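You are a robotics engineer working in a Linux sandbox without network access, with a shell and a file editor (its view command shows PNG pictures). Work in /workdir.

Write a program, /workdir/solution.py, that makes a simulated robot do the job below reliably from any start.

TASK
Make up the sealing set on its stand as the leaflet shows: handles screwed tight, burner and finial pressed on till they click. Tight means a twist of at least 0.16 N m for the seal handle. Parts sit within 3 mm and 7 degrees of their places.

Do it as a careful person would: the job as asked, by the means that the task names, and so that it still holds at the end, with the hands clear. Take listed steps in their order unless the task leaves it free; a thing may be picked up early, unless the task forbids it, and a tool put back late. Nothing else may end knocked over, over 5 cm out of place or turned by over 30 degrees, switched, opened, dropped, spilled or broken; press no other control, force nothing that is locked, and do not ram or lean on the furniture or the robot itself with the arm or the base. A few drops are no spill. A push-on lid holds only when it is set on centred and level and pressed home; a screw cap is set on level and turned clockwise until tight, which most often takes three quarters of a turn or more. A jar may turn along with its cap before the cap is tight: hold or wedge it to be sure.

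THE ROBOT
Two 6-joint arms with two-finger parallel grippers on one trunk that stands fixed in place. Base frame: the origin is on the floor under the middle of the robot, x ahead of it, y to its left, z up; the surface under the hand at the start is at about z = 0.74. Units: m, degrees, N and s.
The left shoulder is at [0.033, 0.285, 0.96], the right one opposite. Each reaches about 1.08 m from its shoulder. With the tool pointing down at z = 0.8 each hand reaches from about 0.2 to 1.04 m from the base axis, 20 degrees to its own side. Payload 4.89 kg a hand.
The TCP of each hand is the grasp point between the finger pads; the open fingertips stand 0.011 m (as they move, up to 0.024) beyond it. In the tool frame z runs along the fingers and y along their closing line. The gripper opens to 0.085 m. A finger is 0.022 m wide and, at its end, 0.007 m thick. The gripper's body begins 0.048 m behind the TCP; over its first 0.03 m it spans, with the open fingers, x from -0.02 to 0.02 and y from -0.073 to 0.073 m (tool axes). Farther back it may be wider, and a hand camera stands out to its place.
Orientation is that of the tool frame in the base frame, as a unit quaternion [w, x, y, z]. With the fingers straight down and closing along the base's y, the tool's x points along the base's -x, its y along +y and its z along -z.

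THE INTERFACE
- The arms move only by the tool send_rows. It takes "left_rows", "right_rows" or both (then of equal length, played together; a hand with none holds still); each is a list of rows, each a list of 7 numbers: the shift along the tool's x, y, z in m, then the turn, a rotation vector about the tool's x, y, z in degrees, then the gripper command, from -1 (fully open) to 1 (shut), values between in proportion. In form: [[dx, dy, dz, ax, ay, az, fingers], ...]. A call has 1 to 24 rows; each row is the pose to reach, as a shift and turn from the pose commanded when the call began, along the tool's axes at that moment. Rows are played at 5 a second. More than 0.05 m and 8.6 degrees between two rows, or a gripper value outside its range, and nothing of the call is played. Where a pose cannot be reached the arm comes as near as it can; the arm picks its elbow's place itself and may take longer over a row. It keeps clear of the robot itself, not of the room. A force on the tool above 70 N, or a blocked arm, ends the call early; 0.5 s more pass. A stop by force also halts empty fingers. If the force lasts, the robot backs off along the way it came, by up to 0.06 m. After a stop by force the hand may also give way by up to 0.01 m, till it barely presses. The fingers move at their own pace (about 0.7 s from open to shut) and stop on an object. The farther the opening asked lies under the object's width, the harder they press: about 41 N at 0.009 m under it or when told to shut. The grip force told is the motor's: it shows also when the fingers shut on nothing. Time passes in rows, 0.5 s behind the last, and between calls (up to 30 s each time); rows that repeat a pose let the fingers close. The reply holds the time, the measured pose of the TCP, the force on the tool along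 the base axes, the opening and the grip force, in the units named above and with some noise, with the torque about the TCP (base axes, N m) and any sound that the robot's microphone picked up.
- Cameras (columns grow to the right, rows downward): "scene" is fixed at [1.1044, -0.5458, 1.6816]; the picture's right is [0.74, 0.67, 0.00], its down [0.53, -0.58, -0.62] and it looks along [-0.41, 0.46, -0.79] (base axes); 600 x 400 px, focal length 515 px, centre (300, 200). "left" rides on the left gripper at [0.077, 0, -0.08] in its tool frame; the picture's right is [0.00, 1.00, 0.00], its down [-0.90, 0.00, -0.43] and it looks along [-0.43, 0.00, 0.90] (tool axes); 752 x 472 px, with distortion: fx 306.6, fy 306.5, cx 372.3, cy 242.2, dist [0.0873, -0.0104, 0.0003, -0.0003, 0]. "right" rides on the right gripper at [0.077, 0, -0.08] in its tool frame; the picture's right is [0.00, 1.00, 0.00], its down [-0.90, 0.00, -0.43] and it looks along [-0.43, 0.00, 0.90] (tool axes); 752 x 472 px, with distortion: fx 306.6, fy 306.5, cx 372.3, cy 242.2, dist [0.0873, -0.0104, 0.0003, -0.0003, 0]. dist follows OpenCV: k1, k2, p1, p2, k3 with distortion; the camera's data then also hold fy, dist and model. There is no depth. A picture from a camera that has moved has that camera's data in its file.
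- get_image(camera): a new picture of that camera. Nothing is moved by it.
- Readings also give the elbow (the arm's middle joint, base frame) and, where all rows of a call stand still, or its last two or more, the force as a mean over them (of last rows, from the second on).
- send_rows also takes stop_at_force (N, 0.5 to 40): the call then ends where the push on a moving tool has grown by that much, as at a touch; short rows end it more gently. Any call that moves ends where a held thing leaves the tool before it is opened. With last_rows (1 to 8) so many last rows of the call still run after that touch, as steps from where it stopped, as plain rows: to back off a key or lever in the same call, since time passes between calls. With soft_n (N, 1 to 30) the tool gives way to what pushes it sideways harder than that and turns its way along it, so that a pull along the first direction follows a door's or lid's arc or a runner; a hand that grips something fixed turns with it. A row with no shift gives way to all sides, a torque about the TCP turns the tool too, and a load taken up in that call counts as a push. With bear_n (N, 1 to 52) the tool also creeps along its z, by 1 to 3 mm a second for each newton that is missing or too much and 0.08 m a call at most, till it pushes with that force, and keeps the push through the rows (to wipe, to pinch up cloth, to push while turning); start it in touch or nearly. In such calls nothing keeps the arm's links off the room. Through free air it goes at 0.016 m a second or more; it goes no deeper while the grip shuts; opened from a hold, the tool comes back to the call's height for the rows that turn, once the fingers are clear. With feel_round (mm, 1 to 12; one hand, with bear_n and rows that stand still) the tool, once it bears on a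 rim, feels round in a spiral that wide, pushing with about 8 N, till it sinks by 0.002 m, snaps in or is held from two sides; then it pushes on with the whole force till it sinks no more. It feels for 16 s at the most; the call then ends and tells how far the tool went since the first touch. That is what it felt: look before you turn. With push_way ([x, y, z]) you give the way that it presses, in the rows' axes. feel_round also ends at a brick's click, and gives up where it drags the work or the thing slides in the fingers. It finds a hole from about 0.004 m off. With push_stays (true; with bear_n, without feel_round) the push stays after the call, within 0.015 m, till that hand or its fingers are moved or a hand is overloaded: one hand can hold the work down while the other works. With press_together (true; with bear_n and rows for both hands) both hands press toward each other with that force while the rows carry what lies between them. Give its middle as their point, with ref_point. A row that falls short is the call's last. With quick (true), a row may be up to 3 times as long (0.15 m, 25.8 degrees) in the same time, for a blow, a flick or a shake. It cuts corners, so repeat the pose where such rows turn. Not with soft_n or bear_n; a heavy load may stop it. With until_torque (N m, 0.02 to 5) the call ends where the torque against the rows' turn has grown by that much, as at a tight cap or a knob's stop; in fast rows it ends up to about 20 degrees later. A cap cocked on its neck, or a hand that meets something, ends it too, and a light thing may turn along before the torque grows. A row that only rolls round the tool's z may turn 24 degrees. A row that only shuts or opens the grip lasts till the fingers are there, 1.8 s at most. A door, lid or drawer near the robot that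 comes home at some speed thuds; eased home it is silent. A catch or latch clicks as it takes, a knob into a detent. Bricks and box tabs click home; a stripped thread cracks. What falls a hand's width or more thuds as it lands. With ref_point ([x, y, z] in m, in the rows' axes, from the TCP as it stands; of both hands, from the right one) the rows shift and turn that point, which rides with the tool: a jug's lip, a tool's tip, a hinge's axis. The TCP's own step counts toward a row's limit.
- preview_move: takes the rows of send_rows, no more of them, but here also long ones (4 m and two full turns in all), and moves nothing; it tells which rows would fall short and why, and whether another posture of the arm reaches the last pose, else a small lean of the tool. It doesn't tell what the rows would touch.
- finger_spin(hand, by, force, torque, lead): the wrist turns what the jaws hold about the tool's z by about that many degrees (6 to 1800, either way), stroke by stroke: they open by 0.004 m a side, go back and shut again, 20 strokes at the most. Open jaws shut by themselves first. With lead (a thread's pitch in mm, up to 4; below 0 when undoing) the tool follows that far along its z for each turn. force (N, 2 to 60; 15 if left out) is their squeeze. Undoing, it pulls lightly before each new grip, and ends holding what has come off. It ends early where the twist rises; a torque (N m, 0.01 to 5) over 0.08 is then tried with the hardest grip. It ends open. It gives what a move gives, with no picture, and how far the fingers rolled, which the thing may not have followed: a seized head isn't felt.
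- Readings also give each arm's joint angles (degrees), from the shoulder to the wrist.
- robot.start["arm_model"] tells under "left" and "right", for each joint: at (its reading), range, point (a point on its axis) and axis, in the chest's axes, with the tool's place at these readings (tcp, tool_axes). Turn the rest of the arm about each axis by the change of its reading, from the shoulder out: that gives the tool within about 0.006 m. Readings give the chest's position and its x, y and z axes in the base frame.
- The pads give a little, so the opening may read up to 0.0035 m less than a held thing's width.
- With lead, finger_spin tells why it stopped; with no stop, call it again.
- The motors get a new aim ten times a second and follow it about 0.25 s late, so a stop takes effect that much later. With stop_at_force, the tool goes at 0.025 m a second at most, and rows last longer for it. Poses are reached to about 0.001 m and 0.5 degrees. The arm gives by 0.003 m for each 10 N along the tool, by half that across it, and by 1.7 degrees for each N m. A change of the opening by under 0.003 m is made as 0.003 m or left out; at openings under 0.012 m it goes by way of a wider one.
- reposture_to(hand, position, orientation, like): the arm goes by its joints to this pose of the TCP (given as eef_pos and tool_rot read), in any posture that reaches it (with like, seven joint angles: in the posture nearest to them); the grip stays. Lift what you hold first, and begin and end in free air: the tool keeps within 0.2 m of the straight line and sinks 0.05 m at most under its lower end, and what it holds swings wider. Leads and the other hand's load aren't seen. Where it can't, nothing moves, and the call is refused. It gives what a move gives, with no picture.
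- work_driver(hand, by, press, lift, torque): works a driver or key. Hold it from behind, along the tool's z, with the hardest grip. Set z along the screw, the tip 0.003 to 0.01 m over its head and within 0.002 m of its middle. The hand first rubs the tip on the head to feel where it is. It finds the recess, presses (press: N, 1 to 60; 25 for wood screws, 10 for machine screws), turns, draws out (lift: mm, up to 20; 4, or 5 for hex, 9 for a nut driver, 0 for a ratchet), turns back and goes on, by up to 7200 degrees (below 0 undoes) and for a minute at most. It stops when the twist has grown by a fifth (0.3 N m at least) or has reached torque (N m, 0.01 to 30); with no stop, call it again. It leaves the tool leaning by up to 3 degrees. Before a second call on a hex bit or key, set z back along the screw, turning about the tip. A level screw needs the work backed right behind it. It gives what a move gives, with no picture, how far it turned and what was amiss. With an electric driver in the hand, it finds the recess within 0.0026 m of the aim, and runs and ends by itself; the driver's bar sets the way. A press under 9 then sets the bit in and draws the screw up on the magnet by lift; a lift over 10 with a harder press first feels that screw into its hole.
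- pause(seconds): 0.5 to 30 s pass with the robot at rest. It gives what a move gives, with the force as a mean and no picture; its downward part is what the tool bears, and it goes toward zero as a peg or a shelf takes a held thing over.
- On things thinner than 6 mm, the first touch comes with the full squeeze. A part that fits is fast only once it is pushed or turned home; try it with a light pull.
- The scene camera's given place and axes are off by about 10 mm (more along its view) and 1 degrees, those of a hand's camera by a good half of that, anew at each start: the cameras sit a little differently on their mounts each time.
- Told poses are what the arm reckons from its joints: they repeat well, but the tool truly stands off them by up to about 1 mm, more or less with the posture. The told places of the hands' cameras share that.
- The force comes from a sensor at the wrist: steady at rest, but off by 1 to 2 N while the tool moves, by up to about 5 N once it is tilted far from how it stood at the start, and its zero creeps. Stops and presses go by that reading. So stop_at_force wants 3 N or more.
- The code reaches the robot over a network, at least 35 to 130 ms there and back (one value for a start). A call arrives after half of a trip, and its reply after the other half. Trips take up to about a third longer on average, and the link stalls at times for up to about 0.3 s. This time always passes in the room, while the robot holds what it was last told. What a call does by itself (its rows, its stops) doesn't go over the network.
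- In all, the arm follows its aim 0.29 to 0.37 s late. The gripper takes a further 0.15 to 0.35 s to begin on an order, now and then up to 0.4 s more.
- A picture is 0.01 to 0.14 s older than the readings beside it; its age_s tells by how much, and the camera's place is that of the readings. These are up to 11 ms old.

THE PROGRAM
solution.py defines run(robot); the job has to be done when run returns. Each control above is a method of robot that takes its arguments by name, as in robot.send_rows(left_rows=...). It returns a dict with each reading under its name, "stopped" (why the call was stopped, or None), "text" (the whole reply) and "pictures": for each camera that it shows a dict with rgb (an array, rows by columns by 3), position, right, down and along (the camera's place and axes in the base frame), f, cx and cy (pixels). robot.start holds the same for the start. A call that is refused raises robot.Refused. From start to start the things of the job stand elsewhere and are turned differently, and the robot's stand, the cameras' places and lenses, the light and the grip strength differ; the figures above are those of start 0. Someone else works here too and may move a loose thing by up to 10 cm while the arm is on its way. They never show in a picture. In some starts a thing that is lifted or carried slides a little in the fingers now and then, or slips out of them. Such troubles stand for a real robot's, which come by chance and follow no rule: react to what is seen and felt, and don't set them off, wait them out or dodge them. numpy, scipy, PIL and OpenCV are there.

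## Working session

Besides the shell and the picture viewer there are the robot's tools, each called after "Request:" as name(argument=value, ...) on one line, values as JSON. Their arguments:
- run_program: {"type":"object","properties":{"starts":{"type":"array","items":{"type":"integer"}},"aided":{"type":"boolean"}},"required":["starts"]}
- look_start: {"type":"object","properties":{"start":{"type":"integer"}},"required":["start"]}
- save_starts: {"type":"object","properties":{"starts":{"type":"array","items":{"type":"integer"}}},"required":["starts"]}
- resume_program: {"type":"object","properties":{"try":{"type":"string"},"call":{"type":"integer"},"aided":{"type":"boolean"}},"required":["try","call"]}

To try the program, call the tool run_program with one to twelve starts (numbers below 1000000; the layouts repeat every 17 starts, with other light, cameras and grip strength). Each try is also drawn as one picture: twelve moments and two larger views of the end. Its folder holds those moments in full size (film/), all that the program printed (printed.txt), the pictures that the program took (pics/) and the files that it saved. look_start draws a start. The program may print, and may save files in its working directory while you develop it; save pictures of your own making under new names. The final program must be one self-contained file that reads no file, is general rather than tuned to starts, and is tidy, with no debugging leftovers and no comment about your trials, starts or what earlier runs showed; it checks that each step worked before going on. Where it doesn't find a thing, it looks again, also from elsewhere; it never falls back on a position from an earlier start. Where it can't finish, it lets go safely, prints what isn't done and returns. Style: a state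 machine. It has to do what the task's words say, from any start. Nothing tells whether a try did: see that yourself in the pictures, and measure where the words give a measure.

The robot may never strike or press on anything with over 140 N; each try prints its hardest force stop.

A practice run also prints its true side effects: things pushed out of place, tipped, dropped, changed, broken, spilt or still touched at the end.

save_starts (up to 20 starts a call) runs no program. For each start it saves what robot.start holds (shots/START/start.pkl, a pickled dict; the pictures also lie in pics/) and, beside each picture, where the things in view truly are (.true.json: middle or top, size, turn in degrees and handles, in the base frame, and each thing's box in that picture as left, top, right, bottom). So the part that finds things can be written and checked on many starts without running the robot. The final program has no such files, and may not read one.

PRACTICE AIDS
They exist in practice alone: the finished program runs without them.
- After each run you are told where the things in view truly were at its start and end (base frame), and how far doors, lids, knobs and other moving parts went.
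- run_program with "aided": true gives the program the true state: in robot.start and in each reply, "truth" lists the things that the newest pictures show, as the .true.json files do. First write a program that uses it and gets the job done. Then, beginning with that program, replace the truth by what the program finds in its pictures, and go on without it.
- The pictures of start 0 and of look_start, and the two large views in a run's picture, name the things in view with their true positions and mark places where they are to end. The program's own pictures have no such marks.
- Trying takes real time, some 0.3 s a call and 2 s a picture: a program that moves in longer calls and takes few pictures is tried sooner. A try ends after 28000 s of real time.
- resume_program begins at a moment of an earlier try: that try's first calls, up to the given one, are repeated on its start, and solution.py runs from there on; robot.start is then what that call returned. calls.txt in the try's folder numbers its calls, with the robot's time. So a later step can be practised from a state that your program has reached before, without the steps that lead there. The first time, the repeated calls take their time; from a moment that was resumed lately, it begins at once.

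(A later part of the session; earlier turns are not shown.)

```bash
cd /workdir && wc -l src/*.py && cat src/a_head.py src/b_shapes.py
```

```text
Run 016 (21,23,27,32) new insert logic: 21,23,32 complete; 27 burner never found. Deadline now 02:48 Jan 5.
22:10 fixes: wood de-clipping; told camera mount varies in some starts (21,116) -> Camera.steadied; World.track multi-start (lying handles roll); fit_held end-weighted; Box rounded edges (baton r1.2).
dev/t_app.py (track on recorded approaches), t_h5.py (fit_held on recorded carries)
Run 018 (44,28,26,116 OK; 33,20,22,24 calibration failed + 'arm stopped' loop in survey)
  303 src/a_head.py
   95 src/b_shapes.py
  480 src/c_view.py
  181 src/d_arm.py
  224 src/e_world.py
  245 src/f_plan.py
  498 src/g_job.py
 2026 total
"""Makes up the sealing set on its stand, in the order of the leaflet.

Every thing on the table has a 3D model that is fitted to the edges in the hand cameras' pictures. The cameras are
calibrated on the stand. A state machine takes the parts one by one: find, grasp, carry, insert, fasten, check.
"""
import itertools
from collections import Counter
from dataclasses import dataclass
from enum import Enum, auto
from functools import cache, cached_property

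import cv2
import numpy as np
from scipy.optimize import least_squares
from scipy.spatial import cKDTree
from scipy.spatial.transform import Rotation

MM = 0.001
X, Y, Z = np.eye(3)
TABLE_Z = 0.74
STAND_HEIGHT = 28 * MM
TRAY_FLOOR = 5 * MM


# ---------------------------------------------------------------- geometry

def turn(axis, degrees):
    return cv2.Rodrigues(np.radians(np.multiply(axis, degrees)))[0]


def cross(a, b):
    return np.array([a[1] * b[2] - a[2] * b[1], a[2] * b[0] - a[0] * b[2], a[0] * b[1] - a[1] * b[0]])


def unit(v):
    return v / np.maximum(np.linalg.norm(v, axis=-1, keepdims=True), 1e-12)


def length(v):
    return float(np.linalg.norm(v))


def bearing(v):
    return float(np.degrees(np.arctan2(v[1], v[0])))


def angle_between(a, b):
    return float(np.degrees(np.arctan2(length(cross(a, b)), a @ b)))


def swing(a, b):
    """The shortest rotation that takes direction a to direction b."""
    return turn(unit(cross(a, b)), angle_between(a, b))


def wrap(degrees, period=360):
    return (degrees + period / 2) % period - period / 2


class Pose:
    def __init__(self, p=(0, 0, 0), R=np.eye(3)):
        self.p, self.R = np.array(p, float), np.array(R, float)

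    def __matmul__(self, other):
        return Pose(self.out(other.p), self.R @ other.R)

    def inverse(self):
        return Pose(-self.p @ self.R, self.R.T)

    def out(self, points):
        return np.asarray(points) @ self.R.T + self.p

    def into(self, points):
        return (np.asarray(points) - self.p) @ self.R

    def shifted(self, by):
        return Pose(self.p + by, self.R)

    def raised(self, height):
        """This pose, lifted to the height if it is lower."""
        return self.shifted(Z * max(height - self.p[2], 0))

    def turned(self, R, about):
        return Pose(about + R @ (self.p - about), R @ self.R)

    def is_near(self, other):
        return length(self.p - other.p) < 15 * MM and (self.R * other.R).sum() > 2.6


def flat_pose(x, y, z, yaw=0.0):
    return Pose((x, y, z), turn(Z, yaw))


def grid_of(centre, radius, step):
    """Points of a level grid within a circle."""
    count = int(radius / step)
    points = np.stack(np.meshgrid(*[np.arange(-count, count + 1) * step] * 2, [0]), axis=-1).reshape(-1, 3)
    return centre + points[np.linalg.norm(points, axis=1) <= radius]


def line(a, b, step, margin=0.0):
    """Points along a straight edge, with its direction."""
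    a, b = np.array(a, float), np.array(b, float)
    count = max(int(length(b - a) * (1 - 2 * margin) / step), 1)
    share = margin + (1 - 2 * margin) * (np.arange(count) + 0.5) / count
    return a + share[:, None] * (b - a), np.tile(unit(b - a), (count, 1))


def circle(centre, radius, step):
    angles = np.linspace(0, 2 * np.pi, max(int(2 * np.pi * radius / step), 10), endpoint=False)
    outward = np.c_[np.cos(angles), np.sin(angles), 0 * angles]
    return np.add(centre, radius * outward), np.cross(Z, outward)


class Box:
    def __init__(self, x, y, z, rounded=0.0):
        """Spans along the three axes and the radius of the edges, in mm."""
        self.low, self.high = np.sort([x, y, z], axis=1).T * MM
        self.rounded = rounded * MM

    def distance(self, points):
        beyond = np.maximum(self.low - points, points - self.high)
        return np.linalg.norm(np.maximum(beyond, 0), axis=-1) + np.minimum(beyond.max(axis=-1), 0)

    def contains(self, points, margin):
        return ((points > self.low - margin) & (points < self.high + margin)).all(axis=-1)

    def edges(self, eye, step):
        seen = [eye < self.low, eye > self.high]
        found = []
        for along, i, j in itertools.product(range(3), (0, 1), (0, 1)):
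            u, v = (along + 1) % 3, (along + 2) % 3
            if seen[i][u] or seen[j][v]:
                a, b = self.low.copy(), self.high.copy()
                a[u] = b[u] = (self.low, self.high)[i][u]
                a[v] = b[v] = (self.low, self.high)[j][v]
                corner = np.eye(3)[u] * (2 * i - 1) + np.eye(3)[v] * (2 * j - 1)
                normal = unit(corner if seen[i][u] and seen[j][v] else cross(b - a, eye - a))
                inset = self.rounded * (normal * np.sign(normal @ corner) - corner)
                found.append(line(a + inset, b + inset, step, 0.06))
        return found

    def skin(self, step):
        """Points on the surface, closer together along the edges than on the faces."""
        found = []
        for gap, faces in ((step, 2), (3 * step, 1)):
            grid = [np.linspace(a, b, int(np.ceil((b - a) / gap)) + 1) for a, b in zip(self.low, self.high)]
            points = np.stack(np.meshgrid(*grid), axis=-1).reshape(-1, 3)
            found.append(points[((points == self.low) | (points == self.high)).sum(axis=1) >= faces])
        return np.vstack(found)


class Lathe:
    def __init__(self, *profile, at=(0, 0)):
        """A solid of revolution from (radius, height) pairs in mm, bottom to top."""
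        self.radii, self.heights = np.array(profile, float).T * MM
        self.centre = np.array([*at, 0.0]) * MM
        self.outline = np.c_[np.r_[0, self.radii, 0], np.r_[self.heights[0], self.heights, self.heights[-1]]]
        self.normals = unit(np.diff(self.outline, axis=0)[:, ::-1] * [1, -1])
        reach = self.radii.max()
        self.low = self.centre + [-reach, -reach, self.heights[0]]
        self.high = self.centre + [reach, reach, self.heights[-1]]

    def distance(self, points):
        local = points - self.centre
        section = np.stack([np.hypot(local[..., 0], local[..., 1]), local[..., 2]], axis=-1)[..., None, :]
        start, side = self.outline[:-1], np.diff(self.outline, axis=0)
        share = np.clip(((section - start) * side).sum(axis=-1) / (side ** 2).sum(axis=-1), 0, 1)
        gap = np.linalg.norm(section - start - share[..., None] * side, axis=-1).min(axis=-1)
        return np.where(self.contains(points, 0), -gap, gap)

    def contains(self, points, margin):
        local = points - self.centre
        height = local[..., 2]
        return ((height > self.heights[0] - margin) & (height < self.heights[-1] + margin)
                & (np.hypot(local[..., 0], local[..., 1]) < np.interp(height, self.heights, self.radii) + margin))

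    def edges(self, eye, step):
        eye = eye - self.centre
        found = []
        for k, (radius, height) in enumerate(zip(self.radii, self.heights)):
            below, above = self.normals[k], self.normals[k + 1]
            if below[0] * above[1] - below[1] * above[0] > 0:
                points, tangents = circle([0, 0, height], radius, step)
                sight = np.c_[points[:, :2] @ eye[:2] / radius - radius, eye[2] - points[:, 2]]
                low_seen, high_seen = sight @ below > 0, sight @ above > 0
                keep = low_seen | high_seen if below @ above < 0.55 else low_seen != high_seen
                found.append((points[keep] + self.centre, tangents[keep]))
        for (r0, z0), (r1, z1), normal in zip(self.outline[1:-2], self.outline[2:-1], self.normals[1:-1]):
            spread = (normal[0] * r0 - normal[1] * (eye[2] - z0)) / max(normal[0] * length(eye[:2]), 1e-9)
            if abs(spread) < 1 and z1 - z0 > step / 2:
                for side in (-1, 1):
                    angle = np.arctan2(eye[1], eye[0]) + side * np.arccos(spread)
                    outward = np.array([np.cos(angle), np.sin(angle), 0])
                    found.append(line(self.centre + r0 * outward + z0 * Z, self.centre + r1 * outward + z1 * Z, step))
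        return found

    def skin(self, step):
        heights = np.unique(np.r_[self.heights, np.arange(self.heights[0], self.heights[-1], step)])
        rings = [(np.interp(z, self.heights, self.radii), z) for z in heights]
        rings += [(r, self.heights[end]) for end in (0, -1) for r in np.arange(step, self.radii[end], 2 * step)]
        return np.vstack([circle(self.centre + z * Z, r, step)[0] for r, z in rings])


class Shape:
    """Pieces that make up a thing, and rims: edges drawn anticlockwise about their darker side."""

    def __init__(self, *pieces, rims=(), step=1.5 * MM, outlined=True):
        self.pieces, self.rims, self.step, self.outlined = pieces, list(rims), step, outlined
        self.low = np.min([piece.low for piece in pieces], axis=0)
        self.high = np.max([piece.high for piece in pieces], axis=0)
        self.middle = (self.low + self.high) / 2
        self.height = self.high[2]
        self.size = length(self.high - self.middle)
        self.skin = np.vstack([piece.skin(2.5 * MM) for piece in pieces])


class Part(Shape):
    """A loose part of the set, standing on z = 0. grips are the stretches of its axis where it can be held, as
    (from, to, width, cost); work is the fingertips' height and the width with which it is screwed or pressed on;
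    tilts are the angles at which it can come to rest."""

    def __init__(self, material, *pieces, grips, work=None, tilts=(0, 90), square=False, reversible=False, **look):
        super().__init__(*pieces, **look)
        self.material, self.grips, self.work, self.tilts = material, grips, work, tilts
        self.square, self.reversible = square, reversible


def round_rim(x, y, z, radius, step=1.5, facing=1):
    points, tangents = circle(np.array([x, y, z]) * MM, radius * MM, step * MM)
    return points, facing * tangents, facing


def square_rim(x, y, z, half_x, half_y, step=2.0, dark_inside=True):
    corners = np.array([[x + i * half_x, y + j * half_y, z] for i, j in ((-1, -1), (1, -1), (1, 1), (-1, 1))]) * MM
    corners = corners if dark_inside else corners[::-1]
    sides = [line(a, b, step * MM, min(0.15, 2 * MM / length(b - a))) for a, b in zip(corners, np.roll(corners, -1, 0))]
    return *(np.vstack(each) for each in zip(*sides)), 1


def bore(radius, z=0):
    """The rim of a bore in a part's underside (z = 0) or top."""
    return round_rim(0, 0, z, radius, 1, facing=1 if z else -1)


class Thing:
    def __init__(self, kind, pose):
        self.kind, self.pose, self.shape = kind, pose, SHAPES[kind]

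    @property
    def middle(self):
        return self.pose.out(self.shape.middle)

    @property
    def axis(self):
        return self.pose.R[:, 2]

    def at(self, pose):
        return Thing(self.kind, pose)

    def is_near(self, other):
        return length(self.middle - other.middle) < 4 * MM and angle_between(self.axis, other.axis) < 25

    def distance(self, points):
        local = self.pose.into(points)
        return np.min([piece.distance(local) for piece in self.shape.pieces], axis=0)

    @property
    def skin(self):
        return self.pose.out(self.shape.skin)

    @property
    def inside(self):
        return self.pose.out(self.shape.skin[::7] * 0.7 + self.shape.middle * 0.3)

    @property
    def tilt(self):
        return angle_between(self.axis, Z)

    def edges(self, eye):
        """Points and directions of the edges that face the eye, and which of them are rims."""
        shape, eye = self.shape, self.pose.into(eye)
        outline = [e for piece in shape.pieces for e in piece.edges(eye, shape.step)] if shape.outlined else []
        rims = [(points, tangents) for points, tangents, facing in shape.rims
                if facing * unit(eye - points[0])[2] > 0.25]
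        points, tangents = (np.vstack(each) for each in zip((np.zeros((0, 3)),) * 2, *outline, *rims))
        is_rim = np.arange(len(points)) >= sum(len(edge[0]) for edge in outline)
        return self.pose.out(points), tangents @ self.pose.R.T, is_rim

    def hides(self, points, eye, margin):
        """Which of the points lie behind this thing, seen from the eye."""
        hidden = np.zeros(len(points), bool)
        start = self.pose.into(points)
        sight = unit(self.pose.into(eye) - start) + 1e-12
        for piece in self.shape.pieces:
            a, b = (piece.low - margin - start) / sight, (piece.high + margin - start) / sight
            enter, leave = np.maximum(np.minimum(a, b).max(axis=1), 0), np.maximum(a, b).min(axis=1)
            hit = leave > enter
            if isinstance(piece, Lathe) and hit.any():
                way = enter[hit, None] + (leave - enter)[hit, None] * np.linspace(0, 1, 30)
                hit[hit] = piece.contains(start[hit, None] + way[..., None] * sight[hit, None], margin).any(axis=1)
            hidden |= hit
        return hidden


# ---------------------------------------------------------------- the things (mm)

SOCKETS = [(-98, 45), (-36, 45), (26, 45)]
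WELL = (94, 43)
BATON_HOLES = [(-100, -50), (-58, -50), (-16, -50), (26, -50)]
SPINDLE = (88, -42)
LEAFLET_LEAN = 30
TRAYS = {'left': 'lamp tray', 'right': 'seal tray'}
FLOORS = {'lamp tray': TRAY_FLOOR, 'seal tray': TRAY_FLOOR, 'stand': STAND_HEIGHT}


def tray(half_x, half_y, *fittings):
    walls = [Box((-half_x, half_x), (side * half_y, side * (half_y - 4)), (5, 13)) for side in (-1, 1)]
    walls += [Box((side * half_x, side * (half_x - 4)), (-half_y, half_y), (5, 13)) for side in (-1, 1)]
    return Shape(*walls, *fittings, outlined=False,
                 rims=[square_rim(0, 0, 13, half_x - 4.2, half_y - 4.2, 6),
                       square_rim(0, 0, 13, half_x - 0.3, half_y - 0.3, 6, dark_inside=False)])


def spool(colour):
    return Part(colour, Lathe((21.3, 0), (21.3, 17)), rims=[bore(4.2), bore(4.2, 17)],
                grips=[(0, 17, 42, 0)], reversible=True)


def baton(colour):
    return Part(colour, Box((-5.75, 5.75), (-5.75, 5.75), (0, 90), 1.2), step=2 * MM,
                grips=[(35, 90, 12, 0)], square=True, reversible=True)


SHAPES = {
    'stand': Shape(Box((-130, 130), (-85, 85), (0, 28)), Lathe((3.5, 28), (3.5, 74), at=SPINDLE), outlined=False,
                   rims=[square_rim(0, 0, 28, 130, 85, 6, dark_inside=False), round_rim(*WELL, 28, 22.6, 2.5),
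                         *(square_rim(x, y, 28, 13.5, 13.5, 2.5) for x, y in SOCKETS),
                         *(square_rim(x, y, 28, 6.6, 6.6) for x, y in BATON_HOLES)]),
    'lamp tray': tray(120, 105, Box((-97.5, -68.5), (-85, 85), (5, 19))),
    'seal tray': tray(110, 100, *(Lathe((3, 5), (3, 17), at=(-68, y)) for y in (-60, 0, 60))),
    'leaflet': Shape(Box((-213, 213), (0, 300), (-3, 0)), outlined=False,
                     rims=[square_rim(0, 150, 0, 213, 150, 8, dark_inside=False)]),
    'die': Part('brass', Box((-12.9, 12.9), (-12.9, 12.9), (0, 26), 1.3), Lathe((3.8, 26), (3.8, 48), (3.2, 49)),
                grips=[(0, 26, 26, 0), (27, 48, 7.6, 4)], square=True),
    'ferrule': Part('steel', Lathe((10.45, 0), (10.45, 12)), rims=[bore(4.2), bore(4.2, 12)],
                    grips=[(0, 12, 21, 0)], reversible=True),
    'handle': Part('dark wood', Lathe((10, 0), (9.9, 16.5), (7.3, 26.6), (13.45, 39.6), (13.5, 61.5), (6.9, 68)),
                   grips=[(40, 61, 27.7, 0), (0, 16, 20, 3)], work=(45, 27.7), tilts=(0, 86, 180)),
    'lamp': Part('copper', Lathe((21.5, 0), (21.5, 33.4), (7.4, 40), (7.4, 48.5)),
                 grips=[(0, 33, 43.7, 0), (40, 48.5, 15, 3)]),
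    'burner': Part('brass', Lathe((12.5, 0), (12.5, 14.2), (5.8, 14.3), (5.8, 21.7), (2.3, 23.7), (2.3, 28.4)),
                   rims=[bore(7.6)], grips=[(0, 14, 26, 0), (14.5, 22, 12, 1)], work=(15.5, 12), tilts=(0, 90, 125)),
    'snuffer': Part('steel', Lathe((9.3, 0), (9.3, 21.6), (5.6, 24.7), (1, 26)), rims=[bore(6.6)],
                    grips=[(0, 21.5, 18.8, 0)], tilts=(0, 90, 180)),
    'green spool': spool('green'),
    'red spool': spool('red'),
    'finial': Part('brass', Lathe((8.7, 0), (8.7, 15.5), (5.2, 17.3), (1, 18)), rims=[bore(3.8)],
                   grips=[(0, 15, 17.6, 0)], work=(21, 0), tilts=(0, 90, 180)),
    'red baton': baton('red'),
    'green baton': baton('green'),
    'blue baton': baton('blue'),
}


@dataclass
class Step:
    """A part's place on the stand: its axis, and the height of its underside where it first meets the opening or pin
    (entry), where it comes to rest when set on, and where it is home. on is the step of the part that carries it;
    part is the part once it is set on."""
    name: str
    kind: str
    place: tuple
    entry: float
    rest: float
    home: float
    on: object = None
    part: Thing = None
    done: bool = False

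    @property
    def depth(self):
        return (self.entry - self.rest) * MM


def leaflet_steps():
    dies = [Step(f'die {k}', 'die', place, 28, 14, 14) for k, place in enumerate(SOCKETS, 1)]
    ferrules = [Step(f'ferrule {k}', 'ferrule', die.place, 63, 40, 40, die) for k, die in enumerate(dies, 1)]
    handles = [Step(f'handle {k}', 'handle', die.place, 63, 59.5, 52, die) for k, die in enumerate(dies, 1)]
    lamp = Step('lamp', 'lamp', WELL, 28, 14, 14)
    burner = Step('burner', 'burner', WELL, 63, 56, 54, lamp)
    colours = ('red', 'red', 'green', 'blue')
    return [*dies, *ferrules, *handles, lamp, burner, Step('snuffer', 'snuffer', WELL, 82, 68, 68, burner),
            Step('green spool', 'green spool', SPINDLE, 74, 28, 28),
            Step('red spool', 'red spool', SPINDLE, 74, 45, 45),
            Step('finial', 'finial', SPINDLE, 74, 66, 64.5),
            *(Step(f'baton {k} ({colour})', f'{colour} baton', place, 28, 14, 14)
              for k, (colour, place) in enumerate(zip(colours, BATON_HOLES), 1))]
```

```bash
cd /workdir && cat src/c_view.py
```

```text
# ---------------------------------------------------------------- the gripper

OPEN = 0.085
CAMERA_PLACE = np.array([0.077, 0, -0.08])


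def fingertip(opening):
    """How far the fingertips stand beyond the TCP at this opening."""
    return np.sqrt(0.0575 ** 2 - (opening / 2 - 0.0057) ** 2) - 0.033


class Gripper:
    """The hand at one opening, as convex prisms: a span along x and an outline in (y, distance behind the TCP)."""

    def __init__(self, opening):
        pad, tip = opening / 2 / MM, -fingertip(opening) / MM
        elbow, top = max(pad + 34, 68), 72 + opening / MM / 4
        fingers = [(11, [(pad, tip), (pad + 7.3, tip), (pad + 7.3, tip + 38), (pad, tip + 38)]),
                   (11.5, [(pad + 7, tip + 6), (pad + 13.5, tip + 6), (pad + 34, tip + 45), (pad + 7, tip + 45)]),
                   (14, [(pad + 1, tip + 38), (pad + 31, tip + 38), (pad + 35, tip + 47), (elbow, top),
                         (pad + 1, top)]),
                   (20, [(pad + 1, tip + 60), (pad + 22, tip + 60), (45, 90), (10, 90)])]
        prisms = [((-x, x), np.multiply(outline, (side, 1))[::side]) for x, outline in fingers for side in (-1, 1)]
        self.finger_count = len(prisms)
        blocks = [((-21, 21), 30, 47, 80), ((-41, 41), 45, 94, 130), ((-58, -20), 18, 80, 127),
                  ((-30, 30), elbow + 4, top - 4, 100), ((30, 103), 21, 80, 130)]
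        prisms += [(x, np.array([(-y, near), (y, near), (y, far), (-y, far)])) for x, y, near, far in blocks]
        planes, self.hulls = [], []
        for (left, right), outline in prisms:
            normals = unit(np.roll(outline, -1, 0) - outline)[:, ::-1] * [1, -1]
            planes.append([(-1, 0, 0, left), (1, 0, 0, -right),
                           *((0, n[0], -n[1], -n @ corner) for n, corner in zip(normals, outline))])
            self.hulls.append(np.array([(x, y, -behind) for x in (left, right) for y, behind in outline]) * MM)
        self.planes = (np.vstack(planes) * [1, 1, 1, MM]).astype(np.float32)
        self.firsts = np.cumsum([0] + [len(each) for each in planes[:-1]])
        self.corners = np.vstack(self.hulls)

    def distance(self, points):
        """The least distance of any of the points (tool frame) from the hand."""
        if not len(points):
            return np.inf
        beyond = self.planes[:, :3] @ points.T.astype(np.float32) + self.planes[:, 3:]
        return float(min(part.max(axis=0).min() for part in np.split(beyond, self.firsts[1:])))


@cache
def gripper_at(half_millimetres):
    return Gripper(half_millimetres * MM / 2)


def gripper(opening):
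    return gripper_at(round(2 * opening / MM))


# ---------------------------------------------------------------- pictures

USUAL_WOOD = np.array([220.0, 188, 138])


class Camera:
    """What a camera's pictures share: its error of place (mm) and turn (degrees), and the stand's colour in them."""

    def __init__(self):
        self.mount, self.wood, self.tools = np.zeros(6), USUAL_WOOD, []

    def steadied(self, tool, told):
        """The pose of the tool that carries the camera, by the mean of how the two stood in all pictures so far."""
        self.tools.append(told.inverse() @ tool)
        return told @ Pose(np.mean([each.p for each in self.tools], axis=0),
                           Rotation.from_matrix([each.R for each in self.tools]).mean().as_matrix())


class View:
    def __init__(self, picture, camera, tool=None, opening=OPEN):
        self.image, self.camera, self.opening = picture['rgb'], camera, opening
        axes = np.c_[picture['right'], picture['down'], picture['along']]
        self.told = Pose(picture['position'], Rotation.from_matrix(axes).as_matrix())
        self.focal = np.array([picture['f'], picture.get('fy', picture['f'])])
        self.centre = np.array([picture['cx'], picture['cy']]) - 0.5
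        self.distortion = picture.get('dist', np.zeros(5))
        self.tool = None if tool is None else camera.steadied(tool, self.told)
        self.carried = []
        self.update()

    def mounted(self, mount):
        return self.told @ Pose(mount[:3] * MM, turn(mount[3:], 1))

    def update(self):
        """Takes over the camera's present mount error, and masks the hand."""
        self.pose = self.mounted(self.camera.mount)
        self.free = np.ones(self.image.shape[:2], np.uint8)
        if self.tool is not None:
            hand = gripper(self.opening)
            for hull in hand.hulls[:hand.finger_count + 1]:
                self.fill(self.free, self.tool.out(hull), 0)
        self.free = cv2.erode(self.free, np.ones((9, 9), np.uint8), borderValue=0)

    @cached_property
    def rgb(self):
        return self.image.astype(np.float32)

    @cached_property
    def materials(self):
        """For each material, where the picture has its colour. Colours are taken relative to the stand's wood."""
        smooth = cv2.GaussianBlur(self.rgb, (0, 0), 0.8) + 10
        red, green, blue = np.log(smooth / (self.camera.wood + 10)).transpose(2, 0, 1).astype(np.float32)
        warm, cool = red - green, blue - green
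        contrast = cv2.morphologyEx(green, cv2.MORPH_GRADIENT, np.ones((11, 11), np.uint8))
        masks = {'red': (warm > 0.35) & (cool > -0.3 * warm),
                 'copper': (warm > 0.27) & (cool < -0.25 * warm) & (cool > -1.5 * warm),
                 'brass': (cool < -0.36) & (warm < 0.28) & (warm > -0.15),
                 'green': (warm < -0.13) & (cool < 0.05),
                 'blue': (cool > 0.27) & (red < -0.4),
                 'dark wood': (red < -0.7) & (np.abs(warm) < 0.2) & (np.abs(cool - 0.07) < 0.2),
                 'steel': (warm < 0.04) & (np.abs(cool - 0.21) < 0.15) & (contrast > 0.22)}
        return {name: mask.astype(np.uint8) * 255 for name, mask in masks.items()}

    @cached_property
    def grain(self):
        """The direction of the edge at each pixel as a doubled angle, of length 1 where the edge is clear."""
        light = np.log(cv2.GaussianBlur(self.rgb, (0, 0), 1.0) + 40)
        gx, gy = (cv2.Sobel(light, cv2.CV_32F, *way, scale=1 / 8) for way in ((1, 0), (0, 1)))
        doubled = np.dstack([(gx * gx - gy * gy).mean(axis=2), (2 * gx * gy).mean(axis=2)])
        return doubled / ((gx * gx + gy * gy).mean(axis=2, keepdims=True) + 0.015 ** 2) * self.free[..., None]

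    def project(self, points, pose=None):
        local = (pose or self.pose).into(points)
        depth = np.maximum(local[..., 2], 1e-4)
        x, y = np.clip(local[..., 0] / depth, -2, 2), np.clip(local[..., 1] / depth, -1.4, 1.4)
        k1, k2, p1, p2, k3 = self.distortion
        r2 = x * x + y * y
        gain = 1 + r2 * (k1 + r2 * (k2 + r2 * k3))
        bent = [x * gain + 2 * p1 * x * y + p2 * (r2 + 2 * x * x), y * gain + p1 * (r2 + 2 * y * y) + 2 * p2 * x * y]
        return np.stack(bent, axis=-1) * self.focal + self.centre

    def fill(self, image, points, value):
        corners = np.round(self.project(points) * 16).astype(np.int32)
        cv2.fillConvexPoly(image, cv2.convexHull(corners), value, shift=4)

    def sample(self, pixels, image=None, method=cv2.INTER_LINEAR):
        """Values at pixel positions of any array shape; zero outside the picture."""
        image = self.rgb if image is None else image
        flat = pixels.reshape(-1, 2)
        padded = np.zeros((len(flat) // 1024 + 1, 1024, 2), np.float32)
        padded.reshape(-1, 2)[:len(flat)] = flat
        values = cv2.remap(image, padded, None, method).reshape(-1, *image.shape[2:])
        return values[:len(flat)].reshape(pixels.shape[:-1] + image.shape[2:])

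    def shows(self, pixels):
        return self.sample(pixels, self.free, cv2.INTER_NEAREST) > 0

    def visible(self, thing, points, others):
        """Which of a thing's points neither the fingers, the thing itself nor other things hide."""
        pixels = self.project(points)
        if thing in self.carried:
            seen = ((pixels > 4) & (pixels < np.subtract(self.image.shape[1::-1], 5))).all(axis=1)
        else:
            seen = self.shows(pixels)
        eye = self.pose.p
        seen &= ~thing.hides(points, eye, -0.3 * MM)
        for other in self.before(thing, others):
            seen &= ~other.hides(points + unit(eye - points) * 2 * MM, eye, 0.8 * MM)
        return seen

    def before(self, thing, others):
        """The things that may stand between the camera and a thing."""
        eye, way = self.pose.p, thing.middle - self.pose.p
        return [other for other in [*others, *self.carried] if other is not thing
                and length(other.middle - eye - way * np.clip((other.middle - eye) @ way / (way @ way), 0, 1))
                < other.shape.size + thing.shape.size]


@dataclass
class Trace:
    """Edge points of a model and where a picture shows them, along their normals."""
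    view: View
    points: np.ndarray
    normals: np.ndarray
    found: np.ndarray
    weights: np.ndarray

    def misses(self, pose, camera=None):
        return ((self.view.project(pose.out(self.points), camera) - self.found) * self.normals).sum(axis=1)

    def agreement(self, pose, within=1.0):
        return np.sqrt(self.weights) * (np.abs(self.misses(pose)) < within)


def trace(view, thing, others, reach):
    """Looks for each visible edge point of the thing within reach pixels across the edge."""
    points, tangents, is_rim = thing.edges(view.pose.p)
    seen = view.visible(thing, points, others)
    points, tangents, is_rim = points[seen], tangents[seen], is_rim[seen]
    pixels = view.project(points)
    along = view.project(points + 0.1 * MM * tangents) - pixels
    normals = unit(along)[:, ::-1] * [-1, 1]
    offsets = np.arange(-reach - 1.5, reach + 1.6, 0.5)
    across = pixels[:, None] + offsets[:, None] * normals[:, None]
    strips = [view.sample(across + side * unit(along)[:, None], method=cv2.INTER_CUBIC) for side in (-1, 0, 1)]
    profile = sum(strips) / 3
    change = (profile[:, 2:] - profile[:, :-2]) * 100 / (profile[:, 1:-1].mean(axis=2, keepdims=True) + 40)
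    slope = np.where(is_rim[:, None], change.mean(axis=2), np.sqrt((change ** 2).mean(axis=2)))
    before, here, after = slope[:, :-2], slope[:, 1:-1], slope[:, 2:]
    offsets = offsets[2:-2]
    peaks = np.where((here >= before) & (here > after), np.maximum(here, 0), 0)
    best = np.argmax(np.sqrt(peaks) * np.exp(-0.5 * (offsets / reach) ** 2), axis=1)
    before, here, after, peak = (values[np.arange(len(best)), best] for values in (before, here, after, peaks))
    shift = offsets[best] + np.clip(0.25 * (before - after) / np.minimum(before - 2 * here + after, -1e-6), -0.3, 0.3)
    weights = np.clip((peak - 1.2) / 3, 0, 1)
    return Trace(view, thing.pose.into(points), normals, pixels + shift[:, None] * normals, weights)


def support(traces, pose, within=1.0):
    """The share of the visible edge points that the pictures bear out, and their number."""
    agree = np.concatenate([t.agreement(pose, within) for t in traces])
    return float(agree.sum() / max(len(agree), 1)), len(agree)


def fit(thing, views, others, shift_mm, turn_degrees, reaches=(6, 3, 1.5), axes=np.eye(3)):
    """Moves the thing onto its edges in the pictures and returns their support. shift_mm and turn_degrees tell how
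    uncertain its pose is along and about each of the axes."""
    first, pivot = thing.pose, thing.middle
    scales = np.r_[np.multiply(shift_mm, MM), turn_degrees]
    free = np.flatnonzero(scales)
    change = np.zeros(6)

    def posed(values):
        amounts = values * scales
        return first.turned(turn(axes @ amounts[3:], 1), pivot).shifted(axes @ amounts[:3])

    for reach in reaches:
        traces = [trace(view, thing, others, reach) for view in views]
        traces = [t for t in traces if len(t.points)]
        if not traces:
            return 0.0, 0

        def misses(values):
            pose = posed(values)
            return np.concatenate([t.misses(pose) for t in traces])

        now = misses(change)
        slopes = np.stack([(misses(change + 1e-3 * np.eye(6)[k]) - now) * 1e3 for k in free], axis=1)
        trust = np.concatenate([t.weights for t in traces])
        step = np.zeros(len(free))
        for width in np.geomspace(reach, max(reach / 4, 0.4), 6):
            weighted = slopes.T * trust / (1 + ((now + slopes @ step) / width) ** 2) ** 2
            step = -np.linalg.solve(weighted @ slopes + np.eye(len(free)), weighted @ now + change[free])
        change[free] += step
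        thing.pose = posed(change)
    return support(traces, thing.pose)


def calibrate(stand, views):
    """Finds the stand's pose and a camera's mount error together, from several of its pictures."""
    camera = views[0].camera
    start = np.r_[stand.pose.p[:2] / MM, TABLE_Z / MM, bearing(stand.pose.R[:, 0]), np.zeros(6)]
    spread = np.array([30, 30, 0.02, 10, 8, 8, 10, 1, 1, 1])
    traces = []
    for view in views:
        single = stand.at(stand.pose)
        match(single, [view], 30 * MM, 6)
        share, count = fit(single, [view], [], (20, 20, 20), (1.5, 1.5, 5), (8, 5, 3, 2))
        if share > 0.6 and count > 100:
            traces.append(trace(view, single, [], 2))
    if len(traces) < 3:
        return False

    def misses(values, width):
        pose = flat_pose(*values[:3] * MM, values[3])
        return np.concatenate([t.misses(pose, t.view.mounted(values[4:])) * t.weights for t in traces]
                              + [(values - start) / spread * width])

    best = start
    for width, reach in ((1.0, 2.5), (0.3, 1.5), (0.3, 1.5)):
        best = least_squares(misses, best, args=(width,), loss='soft_l1', f_scale=width, x_scale=spread).x
        camera.mount, stand.pose = best[4:], flat_pose(*best[:3] * MM, best[3])
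        for view in views:
            view.update()
        traces = [trace(view, stand, [], reach) for view in views]
    camera.wood = wood_colour(stand, views)
    return support(traces, stand.pose, 0.6)[0] > 0.6


def wood_colour(stand, views):
    """The colour of the stand's bare top. An overexposed channel is made up from the next one."""
    bare = stand.pose.out(np.array(list(itertools.product(range(-120, 60, 10), (-20, -5, 10), [28]))) * MM)
    colours = [view.sample(pixels[view.shows(pixels)]) for view in views for pixels in [view.project(bare)]]
    wood = np.median(np.vstack(colours), axis=0)
    for k in (1, 0):
        if wood[k] > 250:
            wood[k] = max(wood[k], wood[k + 1] * USUAL_WOOD[k] / USUAL_WOOD[k + 1])
    return wood


def align(view, stand):
    """Corrects the pose of the fixed camera by where it shows the stand."""
    seen = stand.at(stand.pose)
    match(seen, [view], 0.06, 6)
    if fit(seen, [view], [], (15, 15, 15), (1, 1, 1), (4, 3, 2, 1.5))[0] > 0.4:
        view.pose = stand.pose @ seen.pose.inverse() @ view.pose


@cache
def pattern(kind, cell):
    """The stand's brightness or a tray's orange rim as seen from above, and the height of that pattern."""
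    half_x, half_y = SHAPES[kind].high[:2] / MM
    x, y = np.meshgrid(*(np.arange(-count, count + 1) * cell / MM
                         for count in np.round((np.array([half_x, half_y]) + 10) * MM / cell)))
    inset = np.minimum(half_x - np.abs(x), half_y - np.abs(y))
    if kind != 'stand':
        return np.exp(-0.5 * ((inset - 3) / 3.5) ** 2).astype(np.float32), 11 * MM
    light = np.where(inset > 0, 1, 0.55)
    for holes, half in ((SOCKETS, 13.5), (BATON_HOLES, 6.6)):
        for hole_x, hole_y in holes:
            light[(np.abs(x - hole_x) < half) & (np.abs(y - hole_y) < half)] = 0
    light[np.hypot(x - WELL[0], y - WELL[1]) < 22.6] = 0.1
    return light.astype(np.float32), STAND_HEIGHT


def from_above(view, kind, grid, cell):
    """What pattern() stands for, at the points of a level grid, and which of them the picture shows."""
    pixels = view.project(grid)
    shown = view.shows(pixels)
    red, _, blue = np.log(view.sample(pixels, cv2.GaussianBlur(view.rgb, (0, 0), 0.8)) + 30).transpose(2, 0, 1)
    if kind == 'stand':
        return blue, shown
    width = 2 * int(9 * MM / cell) + 1
    return np.minimum(cv2.morphologyEx(red - blue, cv2.MORPH_TOPHAT, np.ones((width, width), np.uint8)), 0.25), shown


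def match(thing, views, within, degrees, cell=3 * MM):
    """Moves the stand or a tray to where its pattern best matches the pictures, near its present pose. Returns how
    well it does."""
    template, height = pattern(thing.kind, cell)
    rows, columns = template.shape
    margin = int(within / cell)
    half = int(np.hypot(rows, columns) / 2 + 1.42 * margin) + 2
    grid = np.stack(np.meshgrid(*[np.arange(-half, half + 1) * cell] * 2, [height]), axis=-1)[:, :, 0]
    values, shown = map(np.array, zip(*(from_above(view, thing.kind, thing.pose.out(grid), cell) for view in views)))
    if not shown.any():
        return 0.0
    above = ((values * shown).sum(axis=0) / np.maximum(shown.sum(axis=0), 1)).astype(np.float32)
    above[~shown.any(axis=0)] = np.percentile(values[shown], 70)
    size = np.array([columns, rows]) + 2 * margin
    best = (-1.0, thing.pose)
    for yaw in np.arange(-degrees, degrees + 0.1, 3):
        R = turn(Z, yaw)
        warp = np.c_[R[:2, :2], half - R[:2, :2] @ (size - 1) / 2]
        turned = cv2.warpAffine(above, warp, size, flags=cv2.INTER_LINEAR | cv2.WARP_INVERSE_MAP)
        _, score, _, spot = cv2.minMaxLoc(cv2.matchTemplate(turned, template, cv2.TM_CCOEFF_NORMED))
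        if score > best[0]:
            best = score, thing.pose @ Pose(R @ np.r_[np.subtract(spot, margin) * cell, 0], R)
    thing.pose = best[1]
    return best[0]


def match_leaflet(leaflet, views, within, degrees):
    """Moves the leaflet to where the pictures are brightest just inside its border and darkest just outside."""
    points, tangents = (each[::3] for each in leaflet.shape.rims[0][:2])
    inside, outside = (points + gap * MM * np.cross(Z, tangents) for gap in (-7, 7))
    shifts = grid_of(np.zeros(3), within, 6 * MM)[:, None]
    best = (-np.inf, leaflet.pose)
    for yaw in np.arange(-degrees, degrees + 0.1, 2):
        pose = leaflet.pose.turned(turn(Z, yaw), leaflet.pose.p)
        score = 0
        for view in views:
            light = np.log(cv2.GaussianBlur(view.rgb[..., 2], (0, 0), 1.5) + 30)
            pixels = [view.project(pose.out(border) + shifts) for border in (inside, outside)]
            step = np.clip(view.sample(pixels[0], light) - view.sample(pixels[1], light), -0.25, 0.25)
            score = score + (step * view.shows(pixels[0]) * view.shows(pixels[1])).sum(axis=1)
        if score.max() > best[0]:
            best = score.max(), pose.shifted(shifts[score.argmax(), 0])
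    leaflet.pose = best[1]


@cache
def resting_poses(kind, lying):
    """The ways in which a part can stand (or else lie) on the plane z = 0, with its middle over the origin."""
    shape = SHAPES[kind]
    poses = []
    for tilt in shape.tilts[1:] if lying else (0,):
        if tilt % 180:
            yaws = np.arange(0, 180 if shape.reversible else 360, 180 / round(shape.size / MM * 0.7))
        else:
            yaws = np.arange(0, 90, 10) if shape.square else (0,)
        for yaw in yaws:
            R = turn(Z, yaw) @ turn(Y, tilt)
            poses.append(Pose(-(R @ shape.middle) * [1, 1, 0] - (shape.skin @ R[2]).min() * Z, R))
    return poses


def coloured(view, points, material):
    """For points in space: whether the picture shows each, and how much it has the material's colour there. Glare
    hides the colour of brass and copper."""
    pixels = view.project(points)
    shown, colour = view.shows(pixels), view.sample(pixels, view.materials[material]) / 255
    if material in ('brass', 'copper'):
        shown &= (colour > 0.5) | (view.sample(pixels)[..., 0] < 245)
    return shown, colour * shown


def guesses(kind, views, spots, lying):
    """Poses of a part on the spots at which the pictures have its colour and its outline, the best first."""
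    shape, poses, found = SHAPES[kind], resting_poses(kind, lying), []

    def with_colour(among, points, share):
        shown, colour = np.sum([coloured(view, among[:, None] + points, shape.material) for view in views], axis=0)
        return among[colour.sum(axis=1) > share * np.maximum(shown.sum(axis=1), len(points))]

    heights = {round(pose.out(shape.middle)[2], 3) for pose in poses}
    spots = with_colour(spots, np.outer(list(heights), Z), 0.15)
    for pose in poses:
        likely = with_colour(spots, pose.out(np.outer([0.25, 0.5, 0.75], Z * shape.height)), 0.5)
        tiles = np.floor(likely / (40 * MM)) @ [1e6, 1e3, 1]
        for tile in np.unique(tiles):
            near = likely[tiles == tile]
            thing = Thing(kind, pose.shifted(near.mean(axis=0)))
            score, count = 0, 0
            for view in views:
                if view.shows(view.project(thing.middle)):
                    points, tangents, _ = (each[::2] for each in thing.edges(view.pose.p))
                    dx, dy = unit(view.project(points + 0.1 * MM * tangents) - view.project(points)).T
                    grain = view.sample(view.project(points + (near - near.mean(axis=0))[:, None]), view.grain)
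                    score = score + (grain * np.c_[dy * dy - dx * dx, -2 * dx * dy]).sum(axis=2).mean(axis=1)
                    count += 1
            if count and score.max() > 0.2 * count:
                found.append((score.max() / (count + 0.3), thing.at(pose.shifted(near[score.argmax()]))))
    found.sort(key=lambda entry: -entry[0])
    return found


def outline_support(thing, traces):
    """The shares of a part's visible edge points that the pictures bear out: of all, and of those at its ends."""
    agree, at_end = np.concatenate([t.agreement(thing.pose) for t in traces]), []
    for t in traces:
        along = unit(t.view.project(thing.middle + MM * thing.axis) - t.view.project(thing.middle))
        at_end += list(np.abs(t.normals @ along) > 0.7)
    return agree.mean(), min(agree.mean(), (agree[at_end].sum() + 2 * agree.mean()) / (sum(at_end) + 2))


def likeness(thing, views, others):
    """How well the pictures bear out a part's edges, those of its ends in particular, and its colour: from 0 to 1, or
    None if they hide it."""
    inner, traces, colours = thing.inside, [], []
    for view in views:
        edges = trace(view, thing, others, 1.5)
        shown, colour = coloured(view, inner, thing.shape.material)
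        for other in view.before(thing, others):
            shown &= ~other.hides(inner, view.pose.p, MM)
        if len(edges.points) > 0.3 * len(thing.edges(view.pose.p)[0]) and shown.mean() > 0.2:
            traces.append(edges)
            colours += list(colour[shown])
    return float(outline_support(thing, traces)[1] * min(np.mean(colours) / 0.7, 1)) if traces else None


def fit_held(part, held, view, others, slack, slanted):
    """The part's pose in the tool's frame as the picture shows it. It may have slid down by up to slack and, if it
    was carried at a slant, turned between the pads. It is taken to have done so only if its edges fit clearly better
    that way and its colour is gone from the place that it would have left."""
    view.carried = [part]
    part.pose = first = view.tool @ held
    eye, axes, pads = view.pose.p, view.tool.R, view.tool.out(Z * (fingertip(view.opening) - 10 * MM))
    behind = 2 * part.inside - eye
    colour = coloured(view, behind, part.shape.material)[1]
    slides, tilts = [0, -4, *range(4, int(slack / MM) + 8, 4)], (0, -8, 8, -16, 16) if slanted else (0,)
    fits = []
    for slide, degrees in itertools.product(slides, tilts):
        part.pose = first.turned(turn(axes[:, 1], degrees), pads).shifted(-Z * slide * MM)
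        play = (((1, 0.5, 1.5), (0.7, 3 if degrees else 0.7, 0.7)) if slanted
                else ((0.2, 0.5, 2), (0.3, 0.3, 0.7 * part.shape.square)))
        count = fit(part, [view], others, *play, (5, 2.5, 1.5), axes)[1]
        score = np.mean(outline_support(part, [trace(view, part, others, 1.5)])) if count > 20 else 0
        left_behind = np.mean(colour * ~part.hides(behind, eye, MM))
        fits.append((score - 2 * left_behind - 0.1 * bool(fits) - 0.003 * abs(degrees), part.pose))
        if fits[0][0] > 0.7:
            break
    part.pose = max(fits, key=lambda entry: entry[0])[1]
    return view.tool.inverse() @ part.pose
```

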